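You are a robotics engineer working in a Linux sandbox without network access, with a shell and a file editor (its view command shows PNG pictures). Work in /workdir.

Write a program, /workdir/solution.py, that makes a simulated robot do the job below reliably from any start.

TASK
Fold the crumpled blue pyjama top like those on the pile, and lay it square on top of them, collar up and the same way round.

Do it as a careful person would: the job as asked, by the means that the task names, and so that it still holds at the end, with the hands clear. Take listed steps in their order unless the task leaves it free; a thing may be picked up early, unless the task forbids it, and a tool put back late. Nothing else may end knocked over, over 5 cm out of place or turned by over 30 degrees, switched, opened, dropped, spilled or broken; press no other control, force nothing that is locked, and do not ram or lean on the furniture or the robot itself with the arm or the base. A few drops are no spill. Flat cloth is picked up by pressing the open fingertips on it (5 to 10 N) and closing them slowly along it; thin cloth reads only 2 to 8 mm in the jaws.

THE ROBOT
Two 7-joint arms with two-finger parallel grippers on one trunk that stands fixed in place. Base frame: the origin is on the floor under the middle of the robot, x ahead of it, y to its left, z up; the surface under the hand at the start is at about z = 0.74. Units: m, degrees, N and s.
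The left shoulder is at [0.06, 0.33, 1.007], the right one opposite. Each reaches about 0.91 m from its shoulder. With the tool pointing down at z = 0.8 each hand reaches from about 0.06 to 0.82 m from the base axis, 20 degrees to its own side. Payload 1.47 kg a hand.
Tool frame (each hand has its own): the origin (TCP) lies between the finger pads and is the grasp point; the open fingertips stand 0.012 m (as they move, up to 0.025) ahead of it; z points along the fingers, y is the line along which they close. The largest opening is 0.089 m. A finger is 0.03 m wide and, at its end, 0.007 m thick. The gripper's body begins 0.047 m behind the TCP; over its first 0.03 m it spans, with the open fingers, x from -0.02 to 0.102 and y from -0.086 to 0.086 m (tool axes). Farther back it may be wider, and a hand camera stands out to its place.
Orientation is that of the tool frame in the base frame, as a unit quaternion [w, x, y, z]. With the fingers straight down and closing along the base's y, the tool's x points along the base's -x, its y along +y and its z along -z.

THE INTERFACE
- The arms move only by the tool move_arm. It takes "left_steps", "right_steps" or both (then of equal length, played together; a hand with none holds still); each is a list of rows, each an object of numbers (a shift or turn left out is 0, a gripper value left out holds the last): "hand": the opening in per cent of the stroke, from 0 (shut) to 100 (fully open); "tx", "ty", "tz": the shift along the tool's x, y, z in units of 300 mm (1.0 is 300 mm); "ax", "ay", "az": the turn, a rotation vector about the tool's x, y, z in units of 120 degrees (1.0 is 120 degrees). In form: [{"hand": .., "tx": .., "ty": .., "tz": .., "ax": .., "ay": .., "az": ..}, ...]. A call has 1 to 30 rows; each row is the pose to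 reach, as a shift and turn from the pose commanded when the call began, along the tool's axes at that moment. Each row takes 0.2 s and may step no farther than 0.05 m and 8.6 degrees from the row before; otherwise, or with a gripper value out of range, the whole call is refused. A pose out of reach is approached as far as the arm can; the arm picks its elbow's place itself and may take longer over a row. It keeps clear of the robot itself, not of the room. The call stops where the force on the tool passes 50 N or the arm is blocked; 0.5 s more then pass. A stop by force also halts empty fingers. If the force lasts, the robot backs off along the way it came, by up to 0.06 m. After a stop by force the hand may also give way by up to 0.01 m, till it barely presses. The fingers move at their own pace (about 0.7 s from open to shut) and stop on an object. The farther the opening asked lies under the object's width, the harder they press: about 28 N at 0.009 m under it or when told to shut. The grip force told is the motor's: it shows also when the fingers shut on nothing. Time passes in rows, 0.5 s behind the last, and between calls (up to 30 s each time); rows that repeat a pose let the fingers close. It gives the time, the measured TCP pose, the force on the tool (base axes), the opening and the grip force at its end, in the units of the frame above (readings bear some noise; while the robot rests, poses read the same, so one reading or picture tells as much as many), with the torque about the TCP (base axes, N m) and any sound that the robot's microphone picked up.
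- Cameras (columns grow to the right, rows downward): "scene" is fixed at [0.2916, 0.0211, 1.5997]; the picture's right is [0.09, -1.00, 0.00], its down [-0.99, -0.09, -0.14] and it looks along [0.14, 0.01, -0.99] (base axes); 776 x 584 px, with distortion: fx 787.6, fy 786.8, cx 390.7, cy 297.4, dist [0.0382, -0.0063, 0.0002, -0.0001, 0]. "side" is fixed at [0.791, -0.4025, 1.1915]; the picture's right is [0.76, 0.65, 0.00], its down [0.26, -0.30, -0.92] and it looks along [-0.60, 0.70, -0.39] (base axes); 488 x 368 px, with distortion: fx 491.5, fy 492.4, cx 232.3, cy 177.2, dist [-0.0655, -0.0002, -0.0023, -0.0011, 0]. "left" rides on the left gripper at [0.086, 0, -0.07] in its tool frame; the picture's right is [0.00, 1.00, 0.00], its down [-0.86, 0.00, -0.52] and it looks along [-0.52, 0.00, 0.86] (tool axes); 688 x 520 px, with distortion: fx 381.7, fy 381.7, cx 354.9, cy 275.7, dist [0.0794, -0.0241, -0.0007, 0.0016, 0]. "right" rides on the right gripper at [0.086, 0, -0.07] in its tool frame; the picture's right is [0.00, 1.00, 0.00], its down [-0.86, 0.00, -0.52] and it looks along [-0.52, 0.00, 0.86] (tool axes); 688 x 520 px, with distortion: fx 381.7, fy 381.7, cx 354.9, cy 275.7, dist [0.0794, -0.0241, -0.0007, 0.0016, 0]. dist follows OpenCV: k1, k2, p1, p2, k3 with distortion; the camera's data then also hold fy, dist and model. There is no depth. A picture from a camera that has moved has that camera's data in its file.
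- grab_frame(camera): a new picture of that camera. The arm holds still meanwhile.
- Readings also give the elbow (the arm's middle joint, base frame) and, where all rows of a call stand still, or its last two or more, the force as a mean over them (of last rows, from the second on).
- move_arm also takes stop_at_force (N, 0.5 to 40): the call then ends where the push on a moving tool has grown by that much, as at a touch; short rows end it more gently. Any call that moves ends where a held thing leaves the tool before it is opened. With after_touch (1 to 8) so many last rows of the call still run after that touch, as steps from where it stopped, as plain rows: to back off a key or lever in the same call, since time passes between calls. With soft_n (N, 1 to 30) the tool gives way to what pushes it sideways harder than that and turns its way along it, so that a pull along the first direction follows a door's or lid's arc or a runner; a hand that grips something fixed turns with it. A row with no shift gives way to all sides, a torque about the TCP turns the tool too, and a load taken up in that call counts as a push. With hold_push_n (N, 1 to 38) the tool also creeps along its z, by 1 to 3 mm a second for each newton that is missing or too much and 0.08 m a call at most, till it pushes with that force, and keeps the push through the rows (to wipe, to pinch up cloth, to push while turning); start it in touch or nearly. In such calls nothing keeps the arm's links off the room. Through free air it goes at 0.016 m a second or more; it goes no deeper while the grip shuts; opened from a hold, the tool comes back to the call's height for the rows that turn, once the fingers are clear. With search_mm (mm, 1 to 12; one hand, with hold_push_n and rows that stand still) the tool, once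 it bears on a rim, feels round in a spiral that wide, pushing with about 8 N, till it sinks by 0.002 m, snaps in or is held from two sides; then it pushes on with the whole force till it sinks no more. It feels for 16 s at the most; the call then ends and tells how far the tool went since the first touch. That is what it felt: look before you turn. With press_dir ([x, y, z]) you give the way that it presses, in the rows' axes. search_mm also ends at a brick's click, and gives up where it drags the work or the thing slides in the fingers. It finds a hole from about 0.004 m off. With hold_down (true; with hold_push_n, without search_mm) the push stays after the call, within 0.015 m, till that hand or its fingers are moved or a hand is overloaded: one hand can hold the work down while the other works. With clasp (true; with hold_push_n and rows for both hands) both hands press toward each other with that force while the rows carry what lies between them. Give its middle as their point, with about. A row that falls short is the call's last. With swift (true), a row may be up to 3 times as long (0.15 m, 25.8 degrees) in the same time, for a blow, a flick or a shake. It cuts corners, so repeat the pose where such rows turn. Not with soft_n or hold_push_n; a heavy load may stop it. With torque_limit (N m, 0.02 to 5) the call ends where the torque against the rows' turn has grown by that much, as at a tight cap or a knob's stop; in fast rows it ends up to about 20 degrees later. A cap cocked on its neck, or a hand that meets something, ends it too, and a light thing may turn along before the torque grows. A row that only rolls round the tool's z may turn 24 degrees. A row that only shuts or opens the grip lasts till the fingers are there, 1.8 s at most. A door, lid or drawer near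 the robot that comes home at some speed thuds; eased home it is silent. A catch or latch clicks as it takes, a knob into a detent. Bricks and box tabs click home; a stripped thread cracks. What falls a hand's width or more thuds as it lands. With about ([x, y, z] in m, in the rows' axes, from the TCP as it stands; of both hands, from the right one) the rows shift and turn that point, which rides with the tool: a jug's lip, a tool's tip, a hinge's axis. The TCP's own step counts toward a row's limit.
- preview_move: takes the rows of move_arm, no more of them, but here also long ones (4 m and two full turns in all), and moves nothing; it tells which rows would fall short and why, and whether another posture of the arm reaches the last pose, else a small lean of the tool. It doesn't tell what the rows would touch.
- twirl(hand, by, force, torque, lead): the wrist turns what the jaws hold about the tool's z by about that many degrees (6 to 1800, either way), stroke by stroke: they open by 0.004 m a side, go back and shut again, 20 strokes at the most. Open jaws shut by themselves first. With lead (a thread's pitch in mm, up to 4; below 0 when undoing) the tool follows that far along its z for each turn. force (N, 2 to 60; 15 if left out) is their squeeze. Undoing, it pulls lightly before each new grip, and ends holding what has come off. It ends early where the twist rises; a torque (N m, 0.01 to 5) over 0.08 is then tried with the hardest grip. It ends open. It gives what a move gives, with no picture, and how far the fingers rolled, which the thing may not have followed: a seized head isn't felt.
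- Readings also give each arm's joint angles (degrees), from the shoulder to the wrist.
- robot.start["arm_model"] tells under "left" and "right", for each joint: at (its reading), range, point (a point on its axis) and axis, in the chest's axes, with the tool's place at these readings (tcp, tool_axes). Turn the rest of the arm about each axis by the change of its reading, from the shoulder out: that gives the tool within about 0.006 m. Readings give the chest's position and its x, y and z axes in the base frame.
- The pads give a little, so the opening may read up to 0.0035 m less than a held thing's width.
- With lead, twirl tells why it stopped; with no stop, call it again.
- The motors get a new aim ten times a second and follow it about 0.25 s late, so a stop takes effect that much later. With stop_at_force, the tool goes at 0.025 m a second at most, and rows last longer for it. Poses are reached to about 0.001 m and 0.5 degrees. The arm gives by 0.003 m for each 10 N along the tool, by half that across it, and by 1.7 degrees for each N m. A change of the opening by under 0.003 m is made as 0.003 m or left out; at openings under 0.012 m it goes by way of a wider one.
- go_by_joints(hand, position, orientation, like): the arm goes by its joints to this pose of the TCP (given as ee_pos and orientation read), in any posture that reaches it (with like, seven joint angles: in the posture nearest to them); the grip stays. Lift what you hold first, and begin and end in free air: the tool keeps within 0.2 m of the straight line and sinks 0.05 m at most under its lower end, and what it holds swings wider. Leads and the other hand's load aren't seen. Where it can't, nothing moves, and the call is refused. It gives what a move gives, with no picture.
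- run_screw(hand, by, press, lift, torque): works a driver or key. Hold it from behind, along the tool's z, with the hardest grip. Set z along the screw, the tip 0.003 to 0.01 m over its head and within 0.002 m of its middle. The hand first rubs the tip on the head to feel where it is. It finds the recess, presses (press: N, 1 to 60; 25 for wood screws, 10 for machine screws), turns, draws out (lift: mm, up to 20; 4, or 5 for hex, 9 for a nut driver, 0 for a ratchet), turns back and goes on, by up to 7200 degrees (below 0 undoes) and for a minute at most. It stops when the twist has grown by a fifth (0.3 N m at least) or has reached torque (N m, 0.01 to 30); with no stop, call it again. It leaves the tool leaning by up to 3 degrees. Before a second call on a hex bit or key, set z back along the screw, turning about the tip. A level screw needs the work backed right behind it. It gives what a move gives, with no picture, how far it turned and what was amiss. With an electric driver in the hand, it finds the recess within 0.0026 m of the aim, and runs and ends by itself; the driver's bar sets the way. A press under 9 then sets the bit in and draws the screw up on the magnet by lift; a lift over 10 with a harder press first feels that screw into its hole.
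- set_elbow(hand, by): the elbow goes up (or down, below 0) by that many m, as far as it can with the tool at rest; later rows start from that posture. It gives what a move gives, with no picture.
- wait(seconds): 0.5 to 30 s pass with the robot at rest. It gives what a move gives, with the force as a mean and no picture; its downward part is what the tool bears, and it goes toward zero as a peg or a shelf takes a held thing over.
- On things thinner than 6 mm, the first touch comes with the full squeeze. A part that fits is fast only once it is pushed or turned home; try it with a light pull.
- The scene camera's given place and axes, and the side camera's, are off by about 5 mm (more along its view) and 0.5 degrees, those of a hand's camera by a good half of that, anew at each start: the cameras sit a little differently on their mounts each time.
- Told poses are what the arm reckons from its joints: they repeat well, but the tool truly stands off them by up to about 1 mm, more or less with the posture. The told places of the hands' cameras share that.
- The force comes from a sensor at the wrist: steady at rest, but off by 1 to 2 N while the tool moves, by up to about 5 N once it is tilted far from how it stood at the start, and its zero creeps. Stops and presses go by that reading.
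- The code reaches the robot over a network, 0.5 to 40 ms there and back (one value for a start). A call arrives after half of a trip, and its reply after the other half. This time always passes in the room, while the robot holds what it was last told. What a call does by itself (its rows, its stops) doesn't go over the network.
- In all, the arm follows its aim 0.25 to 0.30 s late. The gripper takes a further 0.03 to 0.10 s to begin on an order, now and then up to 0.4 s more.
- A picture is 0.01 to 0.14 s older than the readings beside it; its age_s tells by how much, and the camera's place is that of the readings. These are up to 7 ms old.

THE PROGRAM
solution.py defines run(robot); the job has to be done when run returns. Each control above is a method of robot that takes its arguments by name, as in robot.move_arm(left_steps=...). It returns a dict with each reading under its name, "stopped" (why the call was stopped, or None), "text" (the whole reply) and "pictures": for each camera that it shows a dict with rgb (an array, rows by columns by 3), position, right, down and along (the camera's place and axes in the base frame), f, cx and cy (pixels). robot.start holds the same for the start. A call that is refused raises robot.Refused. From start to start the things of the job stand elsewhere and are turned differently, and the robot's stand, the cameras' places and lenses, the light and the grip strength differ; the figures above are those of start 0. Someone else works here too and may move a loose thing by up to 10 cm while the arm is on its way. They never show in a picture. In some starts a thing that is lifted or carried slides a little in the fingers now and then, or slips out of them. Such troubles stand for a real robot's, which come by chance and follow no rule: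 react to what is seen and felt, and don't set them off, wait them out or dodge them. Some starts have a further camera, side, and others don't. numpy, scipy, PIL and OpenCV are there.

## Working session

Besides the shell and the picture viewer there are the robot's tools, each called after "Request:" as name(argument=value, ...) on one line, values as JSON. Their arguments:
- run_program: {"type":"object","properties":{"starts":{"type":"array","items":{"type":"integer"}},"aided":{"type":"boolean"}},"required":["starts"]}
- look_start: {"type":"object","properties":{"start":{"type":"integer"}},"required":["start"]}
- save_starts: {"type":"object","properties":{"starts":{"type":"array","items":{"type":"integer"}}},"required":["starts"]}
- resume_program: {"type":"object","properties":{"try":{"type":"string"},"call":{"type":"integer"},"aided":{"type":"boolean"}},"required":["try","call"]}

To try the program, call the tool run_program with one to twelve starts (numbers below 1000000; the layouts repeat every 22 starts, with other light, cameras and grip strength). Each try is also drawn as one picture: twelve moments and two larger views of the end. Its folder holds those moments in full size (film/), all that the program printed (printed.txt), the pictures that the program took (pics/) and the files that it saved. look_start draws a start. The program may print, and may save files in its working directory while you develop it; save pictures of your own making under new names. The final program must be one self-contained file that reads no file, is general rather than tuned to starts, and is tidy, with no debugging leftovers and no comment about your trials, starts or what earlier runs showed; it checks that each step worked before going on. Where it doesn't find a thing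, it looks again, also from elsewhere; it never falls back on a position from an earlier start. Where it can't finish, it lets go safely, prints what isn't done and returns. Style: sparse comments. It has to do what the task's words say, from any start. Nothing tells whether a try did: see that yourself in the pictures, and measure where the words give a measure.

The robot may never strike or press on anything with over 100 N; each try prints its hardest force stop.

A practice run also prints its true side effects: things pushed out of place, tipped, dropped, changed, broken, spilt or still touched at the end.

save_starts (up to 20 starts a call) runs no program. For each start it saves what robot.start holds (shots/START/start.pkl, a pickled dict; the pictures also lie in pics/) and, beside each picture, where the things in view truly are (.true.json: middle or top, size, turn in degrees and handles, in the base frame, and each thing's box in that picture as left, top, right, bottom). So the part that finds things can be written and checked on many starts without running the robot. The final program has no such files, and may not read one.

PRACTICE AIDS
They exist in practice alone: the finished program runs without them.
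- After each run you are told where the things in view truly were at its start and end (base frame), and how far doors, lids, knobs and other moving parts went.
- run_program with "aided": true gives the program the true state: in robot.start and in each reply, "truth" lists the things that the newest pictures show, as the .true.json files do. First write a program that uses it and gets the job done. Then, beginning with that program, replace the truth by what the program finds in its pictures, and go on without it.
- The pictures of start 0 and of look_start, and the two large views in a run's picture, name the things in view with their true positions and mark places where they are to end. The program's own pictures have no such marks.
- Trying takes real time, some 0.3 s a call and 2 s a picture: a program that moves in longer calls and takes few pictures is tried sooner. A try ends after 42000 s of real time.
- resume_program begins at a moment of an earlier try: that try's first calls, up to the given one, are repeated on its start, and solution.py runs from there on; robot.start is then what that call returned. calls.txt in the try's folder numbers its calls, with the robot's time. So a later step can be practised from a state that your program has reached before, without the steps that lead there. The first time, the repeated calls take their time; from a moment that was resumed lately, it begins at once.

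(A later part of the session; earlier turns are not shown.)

```bash
cd /workdir && cat src/g_job.py dev/debug.py dev/x1.py
```

```text
# ---------------------------------------------------------------- the job

FLAT_ERROR, CREASED_ERROR = 0.55, 0.95
FLAT_HOLDS = {(('hem', 1), ('hem', -1)): 0.0, (('hem', 1), ('cuff', 1)): 3.0, (('hem', -1), ('cuff', -1)): 3.0,
              (('shoulder', 1), ('shoulder', -1)): 6.0}
CUFF_HOLD = (('cuff', 1), ('cuff', -1))
STRIP = np.array([[0, 0], [-0.2, 0.07], [-0.52, 0.03], [-0.52, -0.03], [-0.2, -0.07]])
TIP_INSET, EDGE_INSET = 0.022, 0.013
FOLD_BULGE = 0.003


class Job:
    def __init__(self, robot):
        self.arms = Arms(robot)
        self.bench = Bench(robot, self.arms)
        self.hands = Hands(self.arms, self.bench)

    def tip_spot(self, blob, tip, inward=None, inset=TIP_INSET):
        """A spot just inside a tip of the cloth, and on the table."""
        inward = blob.inward(tip) if inward is None else inward
        for depth in np.arange(inset, 0.1, 0.004):
            point = tip + depth * inward
            if point[0] > self.bench.edge + 0.018 and sample(blob.distance, point[None])[0] < -0.008:
                return Spot(point, inward)
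        return Spot(tip + inset * inward, inward)

    def pattern_spot(self, blob, fit, name):
        """The spot at a named corner, and the point of the pattern that is then held."""
        corner, inward = SPOTS[name]
        guess = fit.place(corner)
        at_crease = abs(corner @ fit.normal - fit.offset) < 0.04
        way_in = unit(fit.place(corner + 0.05 * inward) - guess)
        tip = blob.corner(guess, way_in)
        spot = self.tip_spot(blob, tip, None if at_crease else way_in)
        return spot, corner + inward * (max(TIP_INSET, (spot.point - guess) @ way_in) + 0.012)

    def either_way(self, *pairs):
        """The strain of two hands at pairs of points, whichever hand takes the first of each."""
        z = self.bench.height
        return np.minimum(sum(self.arms.pair_strain(a, b, z) for a, b in pairs),
                          sum(self.arms.pair_strain(b, a, z) for a, b in pairs)) / len(pairs)

    def folding_strain(self, place):
        cost = self.either_way(place([[0.07, -0.195], [-0.07, -0.195]]), place([[0.07, 0.18], [-0.07, 0.18]]))
        for side in (1, -1):
            cost = cost + self.either_way(place([[side * 0.14, -0.195], [side * 0.22, 0.115]]),
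                                          place([[side * 0.06, -0.195], [-side * 0.02, 0.115]]))
        body = place([[0.155, -0.215], [-0.155, -0.215], [0.15, 0.19], [-0.15, 0.19]])
        return cost + excess(self.bench.edge + 0.04 - body[..., 0], 0.02).max(0)

    def reaching_strain(self, shape):
        def strain(place):
            return np.minimum(*(self.arms.strain(h, place(shape), self.bench.height) for h in HANDS)).clip(0, 8).max(0)
        return strain

    def plan_hold(self, blob, fit, names, mirrors):
        if not all(fit.bare(SPOTS[n][0] + 0.02 * SPOTS[n][1]) for n in names):
            return None
        spots, own = zip(*(self.pattern_spot(blob, fit, n) for n in names))
        for spot in spots:
            spot.closing = unit(across(spots[0].point - spots[1].point))
        if names in FLAT_HOLDS:
            return self.hands.plan_lay(spots, own, PATTERN, mirrors, self.folding_strain)
        shape = folded(PATTERN, np.array([0, 1.0]), own[0][1] + 0.01)
        return self.hands.plan_lay(spots, own, shape, mirrors, self.reaching_strain(shape))

    def plan_flat(self, blob, fit, mirrors):
        plans = [(self.plan_hold(blob, fit, names, mirrors), cost) for names, cost in FLAT_HOLDS.items()]
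        plans = [plan._replace(cost=plan.cost + cost) for plan, cost in plans if plan]
        return min(plans, key=lambda plan: plan.cost, default=None)

    def plan_pair(self, blob, a, b):
        """Hang the cloth from two tips of which nothing more is known."""
        spots = [self.tip_spot(blob, tip) for tip in (a, b)]
        apart = length(spots[0].point - spots[1].point) - 0.025
        half, depth = (max(apart, 0.46) / 2, 0.33) if apart > 0.36 else (0.21, 0.44)
        shape = np.array([[half, 0], [0.16, -depth], [-0.16, -depth], [-half, 0]])
        return self.hands.plan_lay(spots, shape[[0, 3]], shape, (1,), self.reaching_strain(shape), max(apart, 0.22))

    def plan_strip(self, blob, tip):
        """Hang the cloth from one tip and draw it out long."""
        return self.hands.plan_lay([self.tip_spot(blob, tip)], STRIP[:1], STRIP, (1,),
                                   lambda place: self.either_way(place([[0, 0], [-0.48, 0]])))

    def untangle(self, blob, before):
        """One step on a top whose lie isn't understood; it differs from the step before."""
        ends = blob.ends()
        line = unit(ends[1] - ends[0])
        tips = sorted((tip for tip, _, _ in blob.tips()), key=lambda tip: -length(tip - blob.centre))
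        options = []
        if before == 'ends':
            tips.sort(key=lambda tip: -abs((tip - ends[0]) @ across(line)))
            options += [('apex', tips[0], end) for end in sorted(ends, key=lambda end: -length(end - tips[0]))
                        if length(end - tips[0]) > 0.2]
        elif length(ends[1] - ends[0]) > 0.43:
            options.append(('ends', *ends))
        if before == 'strip':
            options.append(('strip', max(ends, key=lambda end: length(end - self.let_go))))
        for kind, *points in options + [('strip', tip) for tip in tips + list(ends)]:
            plan = self.plan_strip(blob, *points) if kind == 'strip' else self.plan_pair(blob, *points)
            if plan:
                self.hands.lay(plan, stretch=kind != 'strip')
                self.let_go = next(iter(plan.ends.values()))[:2]
                return kind
        raise GiveUp('no part of the top is within reach')

    def front_up(self, fit):
        raise NotImplementedError

    def spread(self):
        """Work on the top till it lies flat, face down and within reach."""
        before = None
        for _ in range(14):
            blob = self.bench.look()
            fit, plan = Fit.flat(blob), None
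            if fit.error < FLAT_ERROR:
                front_up = self.front_up(fit)
                if not front_up and self.folding_strain(lambda p: fit.place(p)[:, None])[0] < 25:
                    return blob, fit
                plan = self.plan_flat(blob, fit, (-1 if front_up else 1,)) or self.plan_flat(blob, fit, (1, -1))
            else:
                fit = Fit.creased(blob)
                if fit.error < CREASED_ERROR:
                    plan = self.plan_flat(blob, fit, (1, -1)) or self.plan_hold(blob, fit, CUFF_HOLD, (1,))
            try:
                if plan:
                    before = None
                    self.hands.lay(plan)
                else:
                    before = self.untangle(blob, before)
            except Trouble:
                self.hands.set_down()
        raise GiveUp('the top could not be spread out')

    def fold(self, spots, origin, normal, thickness):
        plan = self.hands.plan_fold(spots, origin, normal, thickness)
        if not plan:
            raise Trouble('the fold is out of reach')
        self.hands.fold(plan, thickness)
        return self.bench.look(thickness + 0.004)

    def fold_side(self, blob, fit, side, origin, normal):
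        corner = blob.corner(fit.place(SPOTS['hem', side][0]), unit(way(fit.turn + 90) - normal))
        hem = Spot(corner - EDGE_INSET * normal + 0.022 * way(fit.turn + 90), -normal)
        cuff, _ = self.pattern_spot(blob, fit, ('cuff', side))
        return self.fold([hem, Spot(cuff.point, -normal)], origin + FOLD_BULGE * normal, normal, 0.004)

    def fold_sides(self, blob, fit):
        width = self.bench.pile.width
        side = 1 if way(fit.turn)[0] < 0 else -1
        normal = side * way(fit.turn)
        blob = self.fold_side(blob, fit, side, fit.centre + normal * width / 2, normal)
        fit = Fit(blob, [[*fit.centre, fit.turn, 90 - side * 90, width / 2]])
        if fit.error > CREASED_ERROR:
            raise Trouble('the first side is not folded straight')
        crease, normal = blob.edge(fit.centre, normal, 0.3)
        blob = self.fold_side(blob, fit, -side, crease - normal * width, -normal)
        strip = Box(blob, way(fit.turn + 90))
        if abs(strip.width - width) > 0.03:
            raise Trouble('the sides are not folded to the width of the pile')
        return strip

    def fold_in_half(self, strip):
        crease = strip.place(strip.length / 2 - self.bench.pile.length + 0.003)
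        spots = [Spot(strip.place(EDGE_INSET - strip.length / 2, side * (strip.width / 2 - 0.024)), strip.axis)
                 for side in (1, -1)]
        return Box(self.fold(spots, crease, -strip.axis, 0.008), strip.axis)

    def carry(self, bundle, flip):
        bench = self.bench
        bench.measure_pile(bench.pile.centre)
        pile = bench.pile
        hand = bench.nearest_hand(pile.centre)
        spot = Spot(bundle.place(EDGE_INSET - bundle.length / 2), bundle.axis)
        place = pile.place(EDGE_INSET + OPENING / 2 - bundle.length / 2)
        turn = wrap(heading(pile.axis) - heading(bundle.axis) + 180 * flip)
        found = self.hands.plan_move({hand: spot}, {hand: place}, turn, -pile.axis, bundle.length - 0.03,
                                     bench.pile_height + 0.008, care=5)
        if not found:
            raise Trouble('the folded top is out of reach')
        self.hands.lay(Plan(found[0], {hand: spot}, *found[1:], pile.centre, flip), thickness=0.014)

    def placed(self):
        bench = self.bench
        z = bench.pile_height + 0.012
        _, blob = bench.find(bench.close_views(bench.pile.centre, z), blueness, z, 'blue top')
        return Box(blob, bench.pile.axis)

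    def run(self):
        self.bench.survey()
        for _ in range(3):
            try:
                bundle = self.fold_in_half(self.fold_sides(*self.spread()))
                self.carry(bundle, True)
                self.placed()
                return
            except Trouble:
                self.hands.set_down()
        raise GiveUp('the top is not folded on the pile')


def run(robot):
    job = Job(robot)
    try:
        job.run()
    except GiveUp as reason:
        job.hands.set_down()
        print('Not done:', reason)


# ================================================================ development only
import time as _time
import traceback as _traceback
_T0 = _time.time()
_LAST = {'n': 0, 'truth': {}, 'dir': '.'}


def note(*a):
    with open(_LAST['dir'] + '/log.txt', 'a') as f:
        print(*a, file=f)


def r3(v, n=3):
    return np.round(np.asarray(v, float), n).tolist()


class Spy:
    def __init__(self, robot):
        self.r, self.start, self.Refused, self.calls, self.t = robot, robot.start, robot.Refused, 0, 0
        self.keep(robot.start)

    def keep(self, s):
        for t in s.get('truth') or []:
            _LAST['truth'][t['name']] = t

    def __getattr__(self, name):
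        def call(**kw):
            try:
                s = getattr(self.r, name)(**kw)
            except self.Refused as e:
                note('   REFUSED', name, e)
                raise
            self.calls += 1
            self.keep(s)
            self.t = s.get('time_s', self.t)
            if name != 'grab_frame':
                hs = [h for h in HANDS if h + '_steps' in kw or kw.get('hand') == h]
                n = len(kw.get(hs[0] + '_steps', []))
                note(f"   #{self.calls} {self.t:.1f}s r{_time.time() - _T0:.0f} {name[:4]}{n}", *(
                    f"{h[0].upper()} {r3(s[h + '_ee_pos'])} F{r3(s[h + '_ft_force'], 1)} g{s[h + '_finger_gap'] * 1000:.1f} q{[int(v) for v in s[h + '_joint angles']]}" for h in hs),
                    'STOP ' + s['stopped'] if s['stopped'] else '')
                extra = [l[:160] for l in s['text'].split('\n') if l and not l.startswith(('left_', 'right_', 'chest', 'time_s', 'left joints', 'right joints', 'truth', 'stopped', 'stops so far'))]
                if extra:
                    note('      ', extra)
            return s
        return call


def truth_blue():
    return _LAST['truth'].get('blue pyjama top')


def colour(view):
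    return np.dstack([view.layer(lambda c: c[..., k].astype(np.float32)) for k in (2, 1, 0)]).astype(np.uint8)


def save_map(im, tag, centre=None):
    _LAST['n'] += 1
    if centre is not None:
        c = int(np.clip(to_cells(centre)[0], 230, im.shape[1] - 230))
        im = im[10:450, c - 230:c + 230]
    cv2.imwrite(f"{_LAST['dir']}/m{_LAST['n']:02d}_{tag}.png", im[::-1, ::-1])


def spy_on(cls, name, after=None, before=None):
    inner = getattr(cls, name)

    def outer(self, *a, **kw):
        if before:
            before(self, *a, **kw)
        out = inner(self, *a, **kw)
        if after:
            after(self, out, *a, **kw)
        return out
    setattr(cls, name, outer)


def _found(self, out, pictures, measure, z, name):
    view, blob = out
    _LAST['view'], _LAST['blob'] = view, blob
    t = truth_blue()
    note(f'FOUND {name} pics {len(view.pictures)} z {z:.3f} area {blob.area:.4f} centre', r3(blob.centre), 'long', r3(length(np.diff(blob.ends(), axis=0))))
    im = colour(view)
    _LAST['im'] = im.copy()
    if t and name != 'pile':
        note('   truth', {k: v for k, v in t.items() if k not in ('name', 'box')})
    save_map(im, name[:4], blob.centre)
    np.savez_compressed(f"{_LAST['dir']}/m{_LAST['n']:02d}.npz", mask=blob.mask)


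def _fitted(self, out, blob, guesses):
    note(f'FIT n{len(guesses)} err {self.error:.2f} worst {self.worst:.3f} centre', r3(self.centre), f'turn {self.turn:.1f} crease {heading(self.normal):.0f} offset {self.offset:.3f}')
    _LAST['fit'] = self


def _boxed(self, out, blob, axis):
    note(f'BOX centre {r3(self.centre)} axis {heading(self.axis):.1f} w {self.width:.3f} l {self.length:.3f} fill {self.fill:.2f} spill {self.spill:.3f}')


def _planned(self, plan, *a, **kw):
    note('ACT cost', round(float(plan.cost), 1), 'flip', plan.flipped, {h: r3(p, 2) for h, p in plan.poses.items()}, '->',
         {h: r3(p, 2) for h, p in (plan.ends or {h: k[-1] for h, k in plan.keys.items()}).items()}, kw)
    im = _LAST['im'].copy()
    fit = _LAST.pop('fit', None)
    if fit:
        cv2.polylines(im, [np.int32(to_cells(fit.place(resample(PATTERN, 0.004))))], True, (0, 255, 255), 1)
    for h, p in plan.poses.items():
        col = (0, 0, 255) if h == 'left' else (0, 255, 0)
        for s in (1, -1):
            f = p[:2] + s * across(way(p[3])) * OPENING / 2
            cv2.polylines(im, [np.int32(to_cells([f - 0.015 * way(p[3]), f + 0.015 * way(p[3])]))], False, col, 2)
        path = [p] + list(plan.keys[h]) + ([plan.ends[h]] if plan.ends else [])
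        cv2.polylines(im, [np.int32(to_cells(np.array(path)[:, :2]))], False, col, 1)
    save_map(im, 'act', _LAST['blob'].centre)


def _surveyed(self, out):
    note('SURVEY edge', r3(self.edge), 'height', r3(self.height, 4), 'pile', r3(self.pile_height, 4), _LAST['truth'].get('folded green pyjama top'))
    save_map(np.uint8(self.clear < 0) * 200, 'clear')


spy_on(Bench, 'find', _found)
spy_on(Bench, 'survey', _surveyed)
spy_on(Fit, '__init__', _fitted)
spy_on(Box, '__init__', _boxed)
spy_on(Hands, 'lay', before=_planned)
spy_on(Hands, 'fold', before=_planned)
spy_on(Hands, 'set_down', before=lambda self: note('SET DOWN', _traceback.format_exc().strip().split('\n')[-1]))
_run = run


def run(robot):
    spy = Spy(robot)
    try:
        (experiment if 'experiment' in globals() else _run)(spy)
    except Exception:
        note(_traceback.format_exc())
        print('crash', _traceback.format_exc().strip().split('\n')[-1])
    note('END', spy.t, truth_blue())
IDS = {0: [0.4225, 0.1883, 1.0206, 0.4502, -0.109, 1.0499], 1: [0.3961, 0.504, 1.0573, 0.4598, 0.0497, 1.0126], 2: [0.4297, 0.1716, 1.0031, 0.4346, -0.1586, 1.0547], 3: [0.3535, 0.1693, 1.0951, 0.417, -0.2003, 1.0191], 4: [0.4016, 0.2297, 1.0579, 0.4288, -0.1746, 1.0075], 5: [0.4942, 0.3484, 1.0389, 0.5076, -0.0801, 1.0699], 6: [0.4297, 0.1718, 1.0664, 0.437, -0.1528, 1.0504], 7: [0.4995, 0.3356, 1.038, 0.3798, -0.0951, 1.0774], 8: [0.3621, 0.149, 1.1041, 0.3706, -0.1266, 1.0788], 9: [0.4625, 0.0142, 1.03, 0.4624, -0.4758, 1.0638], 10: [0.438, 0.1501, 1.0392, 0.3685, -0.1324, 1.094], 11: [0.4429, 0.4631, 1.021, 0.4627, -0.0112, 1.0071], 12: [0.4277, 0.3156, 1.0277, 0.4626, -0.0128, 0.9974], 13: [0.3691, 0.131, 1.103, 0.427, -0.1787, 1.0052], 14: [0.3783, 0.389, 1.103, 0.4602, -0.0511, 1.0142], 15: [0.4508, 0.1059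, 1.0497, 0.4154, -0.2039, 1.0259], 16: [0.4418, 0.1381, 0.9988, 0.4192, -0.1964, 1.0529], 17: [0.4517, 0.2055, 1.0487, 0.4349, -0.1598, 1.0611], 18: [0.4552, 0.2459, 1.0891, 0.4293, -0.1734, 1.0213], 19: [0.4985, 0.3385, 1.0231, 0.3862, -0.0641, 1.0611], 20: [0.4627, -0.0057, 1.0746, 0.4799, -0.4234, 1.0826], 21: [0.5158, -0.0253, 0.9968, 0.3598, -0.4128, 1.0915]}


def start_id(s):
    v = np.array(list(s['left_ee_pos']) + list(s['right_ee_pos']))
    return min(IDS, key=lambda i: np.linalg.norm(v - IDS[i]))


def _front_up(self, fit):
    c = np.array(truth_blue()['own_corners'])[:, :2]
    front = float(dot(across(c), np.roll(c, -1, 0)).sum()) > 0
    neck = fit.place([0, 0.17])
    hand = self.bench.nearest_hand(neck)
    self.bench.alone(hand)
    for height, aside in ((0.26, 0.0),):
        self.bench.shoot({hand: self.bench.viewpoint(hand, neck, aside, height)})
    note('FACE front', front, 'call', self.arms.robot.calls, 'neck', r3(neck), 'turn', r3(fit.turn))
    return front


Job.front_up = _front_up


def extra_pictures(robot):
    for cam in ('scene', 'side'):
        if cam in robot.start['pictures'] and type(robot.r).__name__ != 'Mock':
            robot.grab_frame(camera=cam)


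def _lay(self, plan, floor=None, thickness=0.006, stretch=False):
    if _time.time() - _T0 > 4300:
        raise GiveUp('time')
    _planned(self, plan, stretch=stretch)
    arms = self.arms
    self.pinch(plan.spots, plan.poses, floor or self.bench.height, thickness)
    arms.move(plan.keys)
    self.check_hold()
    ends = self.stretch(plan.ends) if stretch else plan.ends
    extra_pictures(arms.robot)
    arms.move({h: [end] for h, end in ends.items()})
    self.check_hold()
    self.bench.middle = plan.centre
    self.release()


Hands.lay = _lay


def experiment(robot):
    global FLAT_ERROR, CREASED_ERROR
    k = start_id(robot.start)
    hold, half, carry = {8: ('hem', 'hem', 'one'), 13: ('side', 'collar', 'one'), 17: ('hem', 'hem', 'two'),
                         21: ('hem', 'collar', 'along'), 0: ('side', 'collar', 'two'), 16: ('hem', 'hem', 'deep')}.get(k, ('hem', 'hem', 'one'))
    if hold == 'side':
        for names in FLAT_HOLDS:
            FLAT_HOLDS[names] = 0 if names[0][1] == names[1][1] else 6
    FLAT_ERROR, CREASED_ERROR = 0.8, 0.95
    job = Job(robot)
    bench = job.bench
    try:
        bench.survey()
        blob, fit = job.spread()
        note('FLAT at call', robot.calls)
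        extra_pictures(robot)
        width = bench.pile.width
        side = 1 if way(fit.turn)[0] < 0 else -1
        normal = side * way(fit.turn)
        blob = job.fold_side(blob, fit, side, fit.centre + normal * width / 2, normal)
        extra_pictures(robot)
        fit = Fit(blob, [[*fit.centre, fit.turn, 90 - side * 90, width / 2]])
        crease, normal = blob.edge(fit.centre, normal, 0.3)
        note('CREASE', r3((crease - fit.centre) @ normal), r3(heading(normal)))
        blob = job.fold_side(blob, fit, -side, crease - normal * width, -normal)
        extra_pictures(robot)
        strip = Box(blob, way(fit.turn + 90))
        note('STRIP at call', robot.calls)
        if half == 'hem':
            bundle = job.fold_in_half(strip)
        else:
            crease = strip.place(strip.length / 2 - bench.pile.length - 0.003)
            spots = [Spot(strip.place(strip.length / 2 - 0.012 - EDGE_INSET, s * (strip.width / 2 - 0.024)), -strip.axis) for s in (1, -1)]
            bundle = Box(job.fold(spots, crease, strip.axis, 0.01), -strip.axis)
        extra_pictures(robot)
        note('BUNDLE at call', robot.calls)
        flip = half == 'hem'
        bench.measure_pile(bench.pile.centre)
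        pile = bench.pile
        inset = 0.022 if carry in ('deep', 'along') else EDGE_INSET
        turn = wrap(heading(pile.axis) - heading(bundle.axis) + 180 * flip)
        back = inset + OPENING / 2 * (carry != 'along') - bundle.length / 2
        if carry == 'two':
            aside = bundle.width / 2 - 0.024
            best = None
            for s in (1, -1):
                spots = {h: Spot(bundle.place(inset - bundle.length / 2, s * SIDE[h] * aside), bundle.axis) for h in HANDS}
                places = {h: pile.place(back, s * SIDE[h] * aside * (-1 if flip else 1)) for h in HANDS}
                found = job.hands.plan_move(spots, places, turn, -pile.axis, bundle.length - 0.03, bench.pile_height + 0.008, care=0.5)
                if found and (not best or found[0] < best[0][0]):
                    best = found, spots
            if best:
                job.hands.lay(Plan(best[0][0], best[1], *best[0][1:], pile.centre, flip), thickness=0.016)
            else:
                note('two hands impossible')
                carry = 'one'
        if carry != 'two':
            hand = bench.nearest_hand(pile.centre)
            spot = Spot(bundle.place(inset - bundle.length / 2), bundle.axis, across(bundle.axis) if carry == 'along' else None)
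            found = job.hands.plan_move({hand: spot}, {hand: pile.place(back)}, turn, -pile.axis, bundle.length - 0.03, bench.pile_height + 0.008, care=5)
            job.hands.lay(Plan(found[0], {hand: spot}, *found[1:], pile.centre, flip), thickness=0.016)
        job.placed()
        extra_pictures(robot)
    except (GiveUp, Trouble) as e:
        note('ENDED BY', repr(e))
        job.hands.set_down()
```

Request:
run_program(starts=[8,13,17,21,0,16], aided=true)

```text
start 8: the program ran to its end; ended at 298 s after 176 calls; force stops 0; side effects: none; picture: runs/006_start8/film.png
truly, at the start (base frame, m): blue pyjama top middle [0.595, -0.043, 0.766], its own corners (two of the hem, then the upper outer ends) [[0.609, -0.056, 0.741], [0.601, 0.01, 0.741], [0.595, 0.052, 0.745], [0.626, -0.137, 0.741]], the middle of its top edge [0.641, 0.063, 0.741], 24% lying open; folded green pyjama top middle [0.501, -0.365, 0.771], turned -89.0 degrees; folded yellow pyjama top middle [0.5, -0.373, 0.75], turned -91.0 degrees
truly, at the end (base frame, m): blue pyjama top middle [0.627, 0.002, 0.748], its own corners (two of the hem, then the upper outer ends) [[0.714, 0.195, 0.756], [0.797, 0.099, 0.747], [0.546, -0.079, 0.764], [0.576, -0.081, 0.754]], the middle of its top edge [0.491, -0.14, 0.742], 51% lying open; wash basket middle [0.9, 0.47, 0.772], turned -87.0 degrees; folded green pyjama top middle [0.501, -0.365, 0.771], turned -89.0 degrees; folded yellow pyjama top middle [0.5, -0.373, 0.75], turned -91.0 degrees

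start 13: the program ran to its end; ended at 316 s after 196 calls; force stops 0; side effects: none; picture: runs/006_start13/film.png
truly, at the start (base frame, m): blue pyjama top middle [0.397, -0.038, 0.766], its own corners (two of the hem, then the upper outer ends) [[0.416, -0.036, 0.741], [0.362, 0.002, 0.741], [0.327, 0.026, 0.745], [0.488, -0.078, 0.741]], the middle of its top edge [0.35, 0.067, 0.741], 24% lying open; folded green pyjama top middle [0.401, -0.365, 0.771], turned -89.0 degrees; folded yellow pyjama top middle [0.4, -0.373, 0.75], turned -91.0 degrees
truly, at the end (base frame, m): blue pyjama top middle [0.5, -0.003, 0.749], its own corners (two of the hem, then the upper outer ends) [[0.337, 0.154, 0.752], [0.435, 0.191, 0.76], [0.553, -0.105, 0.787], [0.545, -0.086, 0.75]], the middle of its top edge [0.599, -0.162, 0.742], 50% lying open; folded green pyjama top middle [0.401, -0.365, 0.771], turned -89.0 degrees; folded yellow pyjama top middle [0.4, -0.373, 0.75], turned -91.0 degrees

start 17: the program ran to its end; ended at 258 s after 148 calls; force stops 0; side effects: none; picture: runs/006_start17/film.png
truly, at the start (base frame, m): blue pyjama top middle [0.553, 0.079, 0.766], its own corners (two of the hem, then the upper outer ends) [[0.57, 0.073, 0.741], [0.535, 0.13, 0.741], [0.513, 0.165, 0.745], [0.62, 0.007, 0.741]], the middle of its top edge [0.55, 0.194, 0.741], 24% lying open; folded green pyjama top middle [0.551, -0.315, 0.771], turned -89.0 degrees; folded yellow pyjama top middle [0.55, -0.323, 0.75], turned -91.0 degrees
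truly, at the end (base frame, m): blue pyjama top middle [0.534, 0.18, 0.773], its own corners (two of the hem, then the upper outer ends) [[0.417, 0.232, 0.756], [0.536, 0.233, 0.75], [0.571, 0.246, 0.785], [0.508, 0.097, 0.741]], the middle of its top edge [0.516, 0.13, 0.809], 20% lying open

start 21: the program ran to its end; ended at 267 s after 150 calls; force stops 0; side effects: none; picture: runs/006_start21/film.png
truly, at the start (base frame, m): blue pyjama top middle [0.579, -0.225, 0.766], its own corners (two of the hem, then the upper outer ends) [[0.595, -0.235, 0.741], [0.574, -0.172, 0.741], [0.56, -0.132, 0.745], [0.628, -0.311, 0.741]], the middle of its top edge [0.602, -0.113, 0.741], 24% lying open; folded green pyjama top middle [0.551, -0.615, 0.771], turned -89.0 degrees; folded yellow pyjama top middle [0.55, -0.623, 0.75], turned -91.0 degrees
truly, at the end (base frame, m): blue pyjama top middle [0.585, -0.175, 0.78], its own corners (two of the hem, then the upper outer ends) [[0.61, -0.236, 0.75], [0.639, -0.178, 0.748], [0.568, -0.202, 0.799], [0.534, -0.138, 0.749]], the middle of its top edge [0.501, -0.138, 0.786], 15% lying open

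start 0: the program ran to its end; ended at 275 s after 170 calls; force stops 0; side effects: none; picture: runs/006_start0/film.png
truly, at the start (base frame, m): blue pyjama top middle [0.495, 0.055, 0.766], its own corners (two of the hem, then the upper outer ends) [[0.513, 0.049, 0.741], [0.477, 0.105, 0.741], [0.453, 0.141, 0.745], [0.564, -0.016, 0.741]], the middle of its top edge [0.49, 0.17, 0.741], 24% lying open; folded green pyjama top middle [0.451, -0.315, 0.771], turned -89.0 degrees; folded yellow pyjama top middle [0.45, -0.323, 0.75], turned -91.0 degrees
truly, at the end (base frame, m): blue pyjama top middle [0.54, 0.19, 0.754], its own corners (two of the hem, then the upper outer ends) [[0.393, 0.303, 0.743], [0.63, 0.261, 0.745], [0.586, 0.165, 0.751], [0.549, 0.193, 0.745]], the middle of its top edge [0.526, 0.282, 0.746], 32% lying open; folded green pyjama top middle [0.451, -0.315, 0.771], turned -89.0 degrees; folded yellow pyjama top middle [0.45, -0.323, 0.75], turned -91.0 degrees

start 16: the program ran to its end; ended at 257 s after 149 calls; force stops 0; side effects: none; picture: runs/006_start16/film.png
truly, at the start (base frame, m): blue pyjama top middle [0.576, 0.02, 0.766], its own corners (two of the hem, then the upper outer ends) [[0.594, 0.015, 0.741], [0.555, 0.069, 0.741], [0.529, 0.102, 0.745], [0.649, -0.047, 0.741]], the middle of its top edge [0.563, 0.134, 0.741], 24% lying open; folded green pyjama top middle [0.601, -0.365, 0.771], turned -89.0 degrees; folded yellow pyjama top middle [0.6, -0.374, 0.75], turned -91.0 degrees
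truly, at the end (base frame, m): blue pyjama top middle [0.668, 0.03, 0.751], its own corners (two of the hem, then the upper outer ends) [[0.796, -0.038, 0.742], [0.664, -0.181, 0.745], [0.439, -0.022, 0.751], [0.779, 0.211, 0.758]], the middle of its top edge [0.598, 0.138, 0.754], 61% lying open
```

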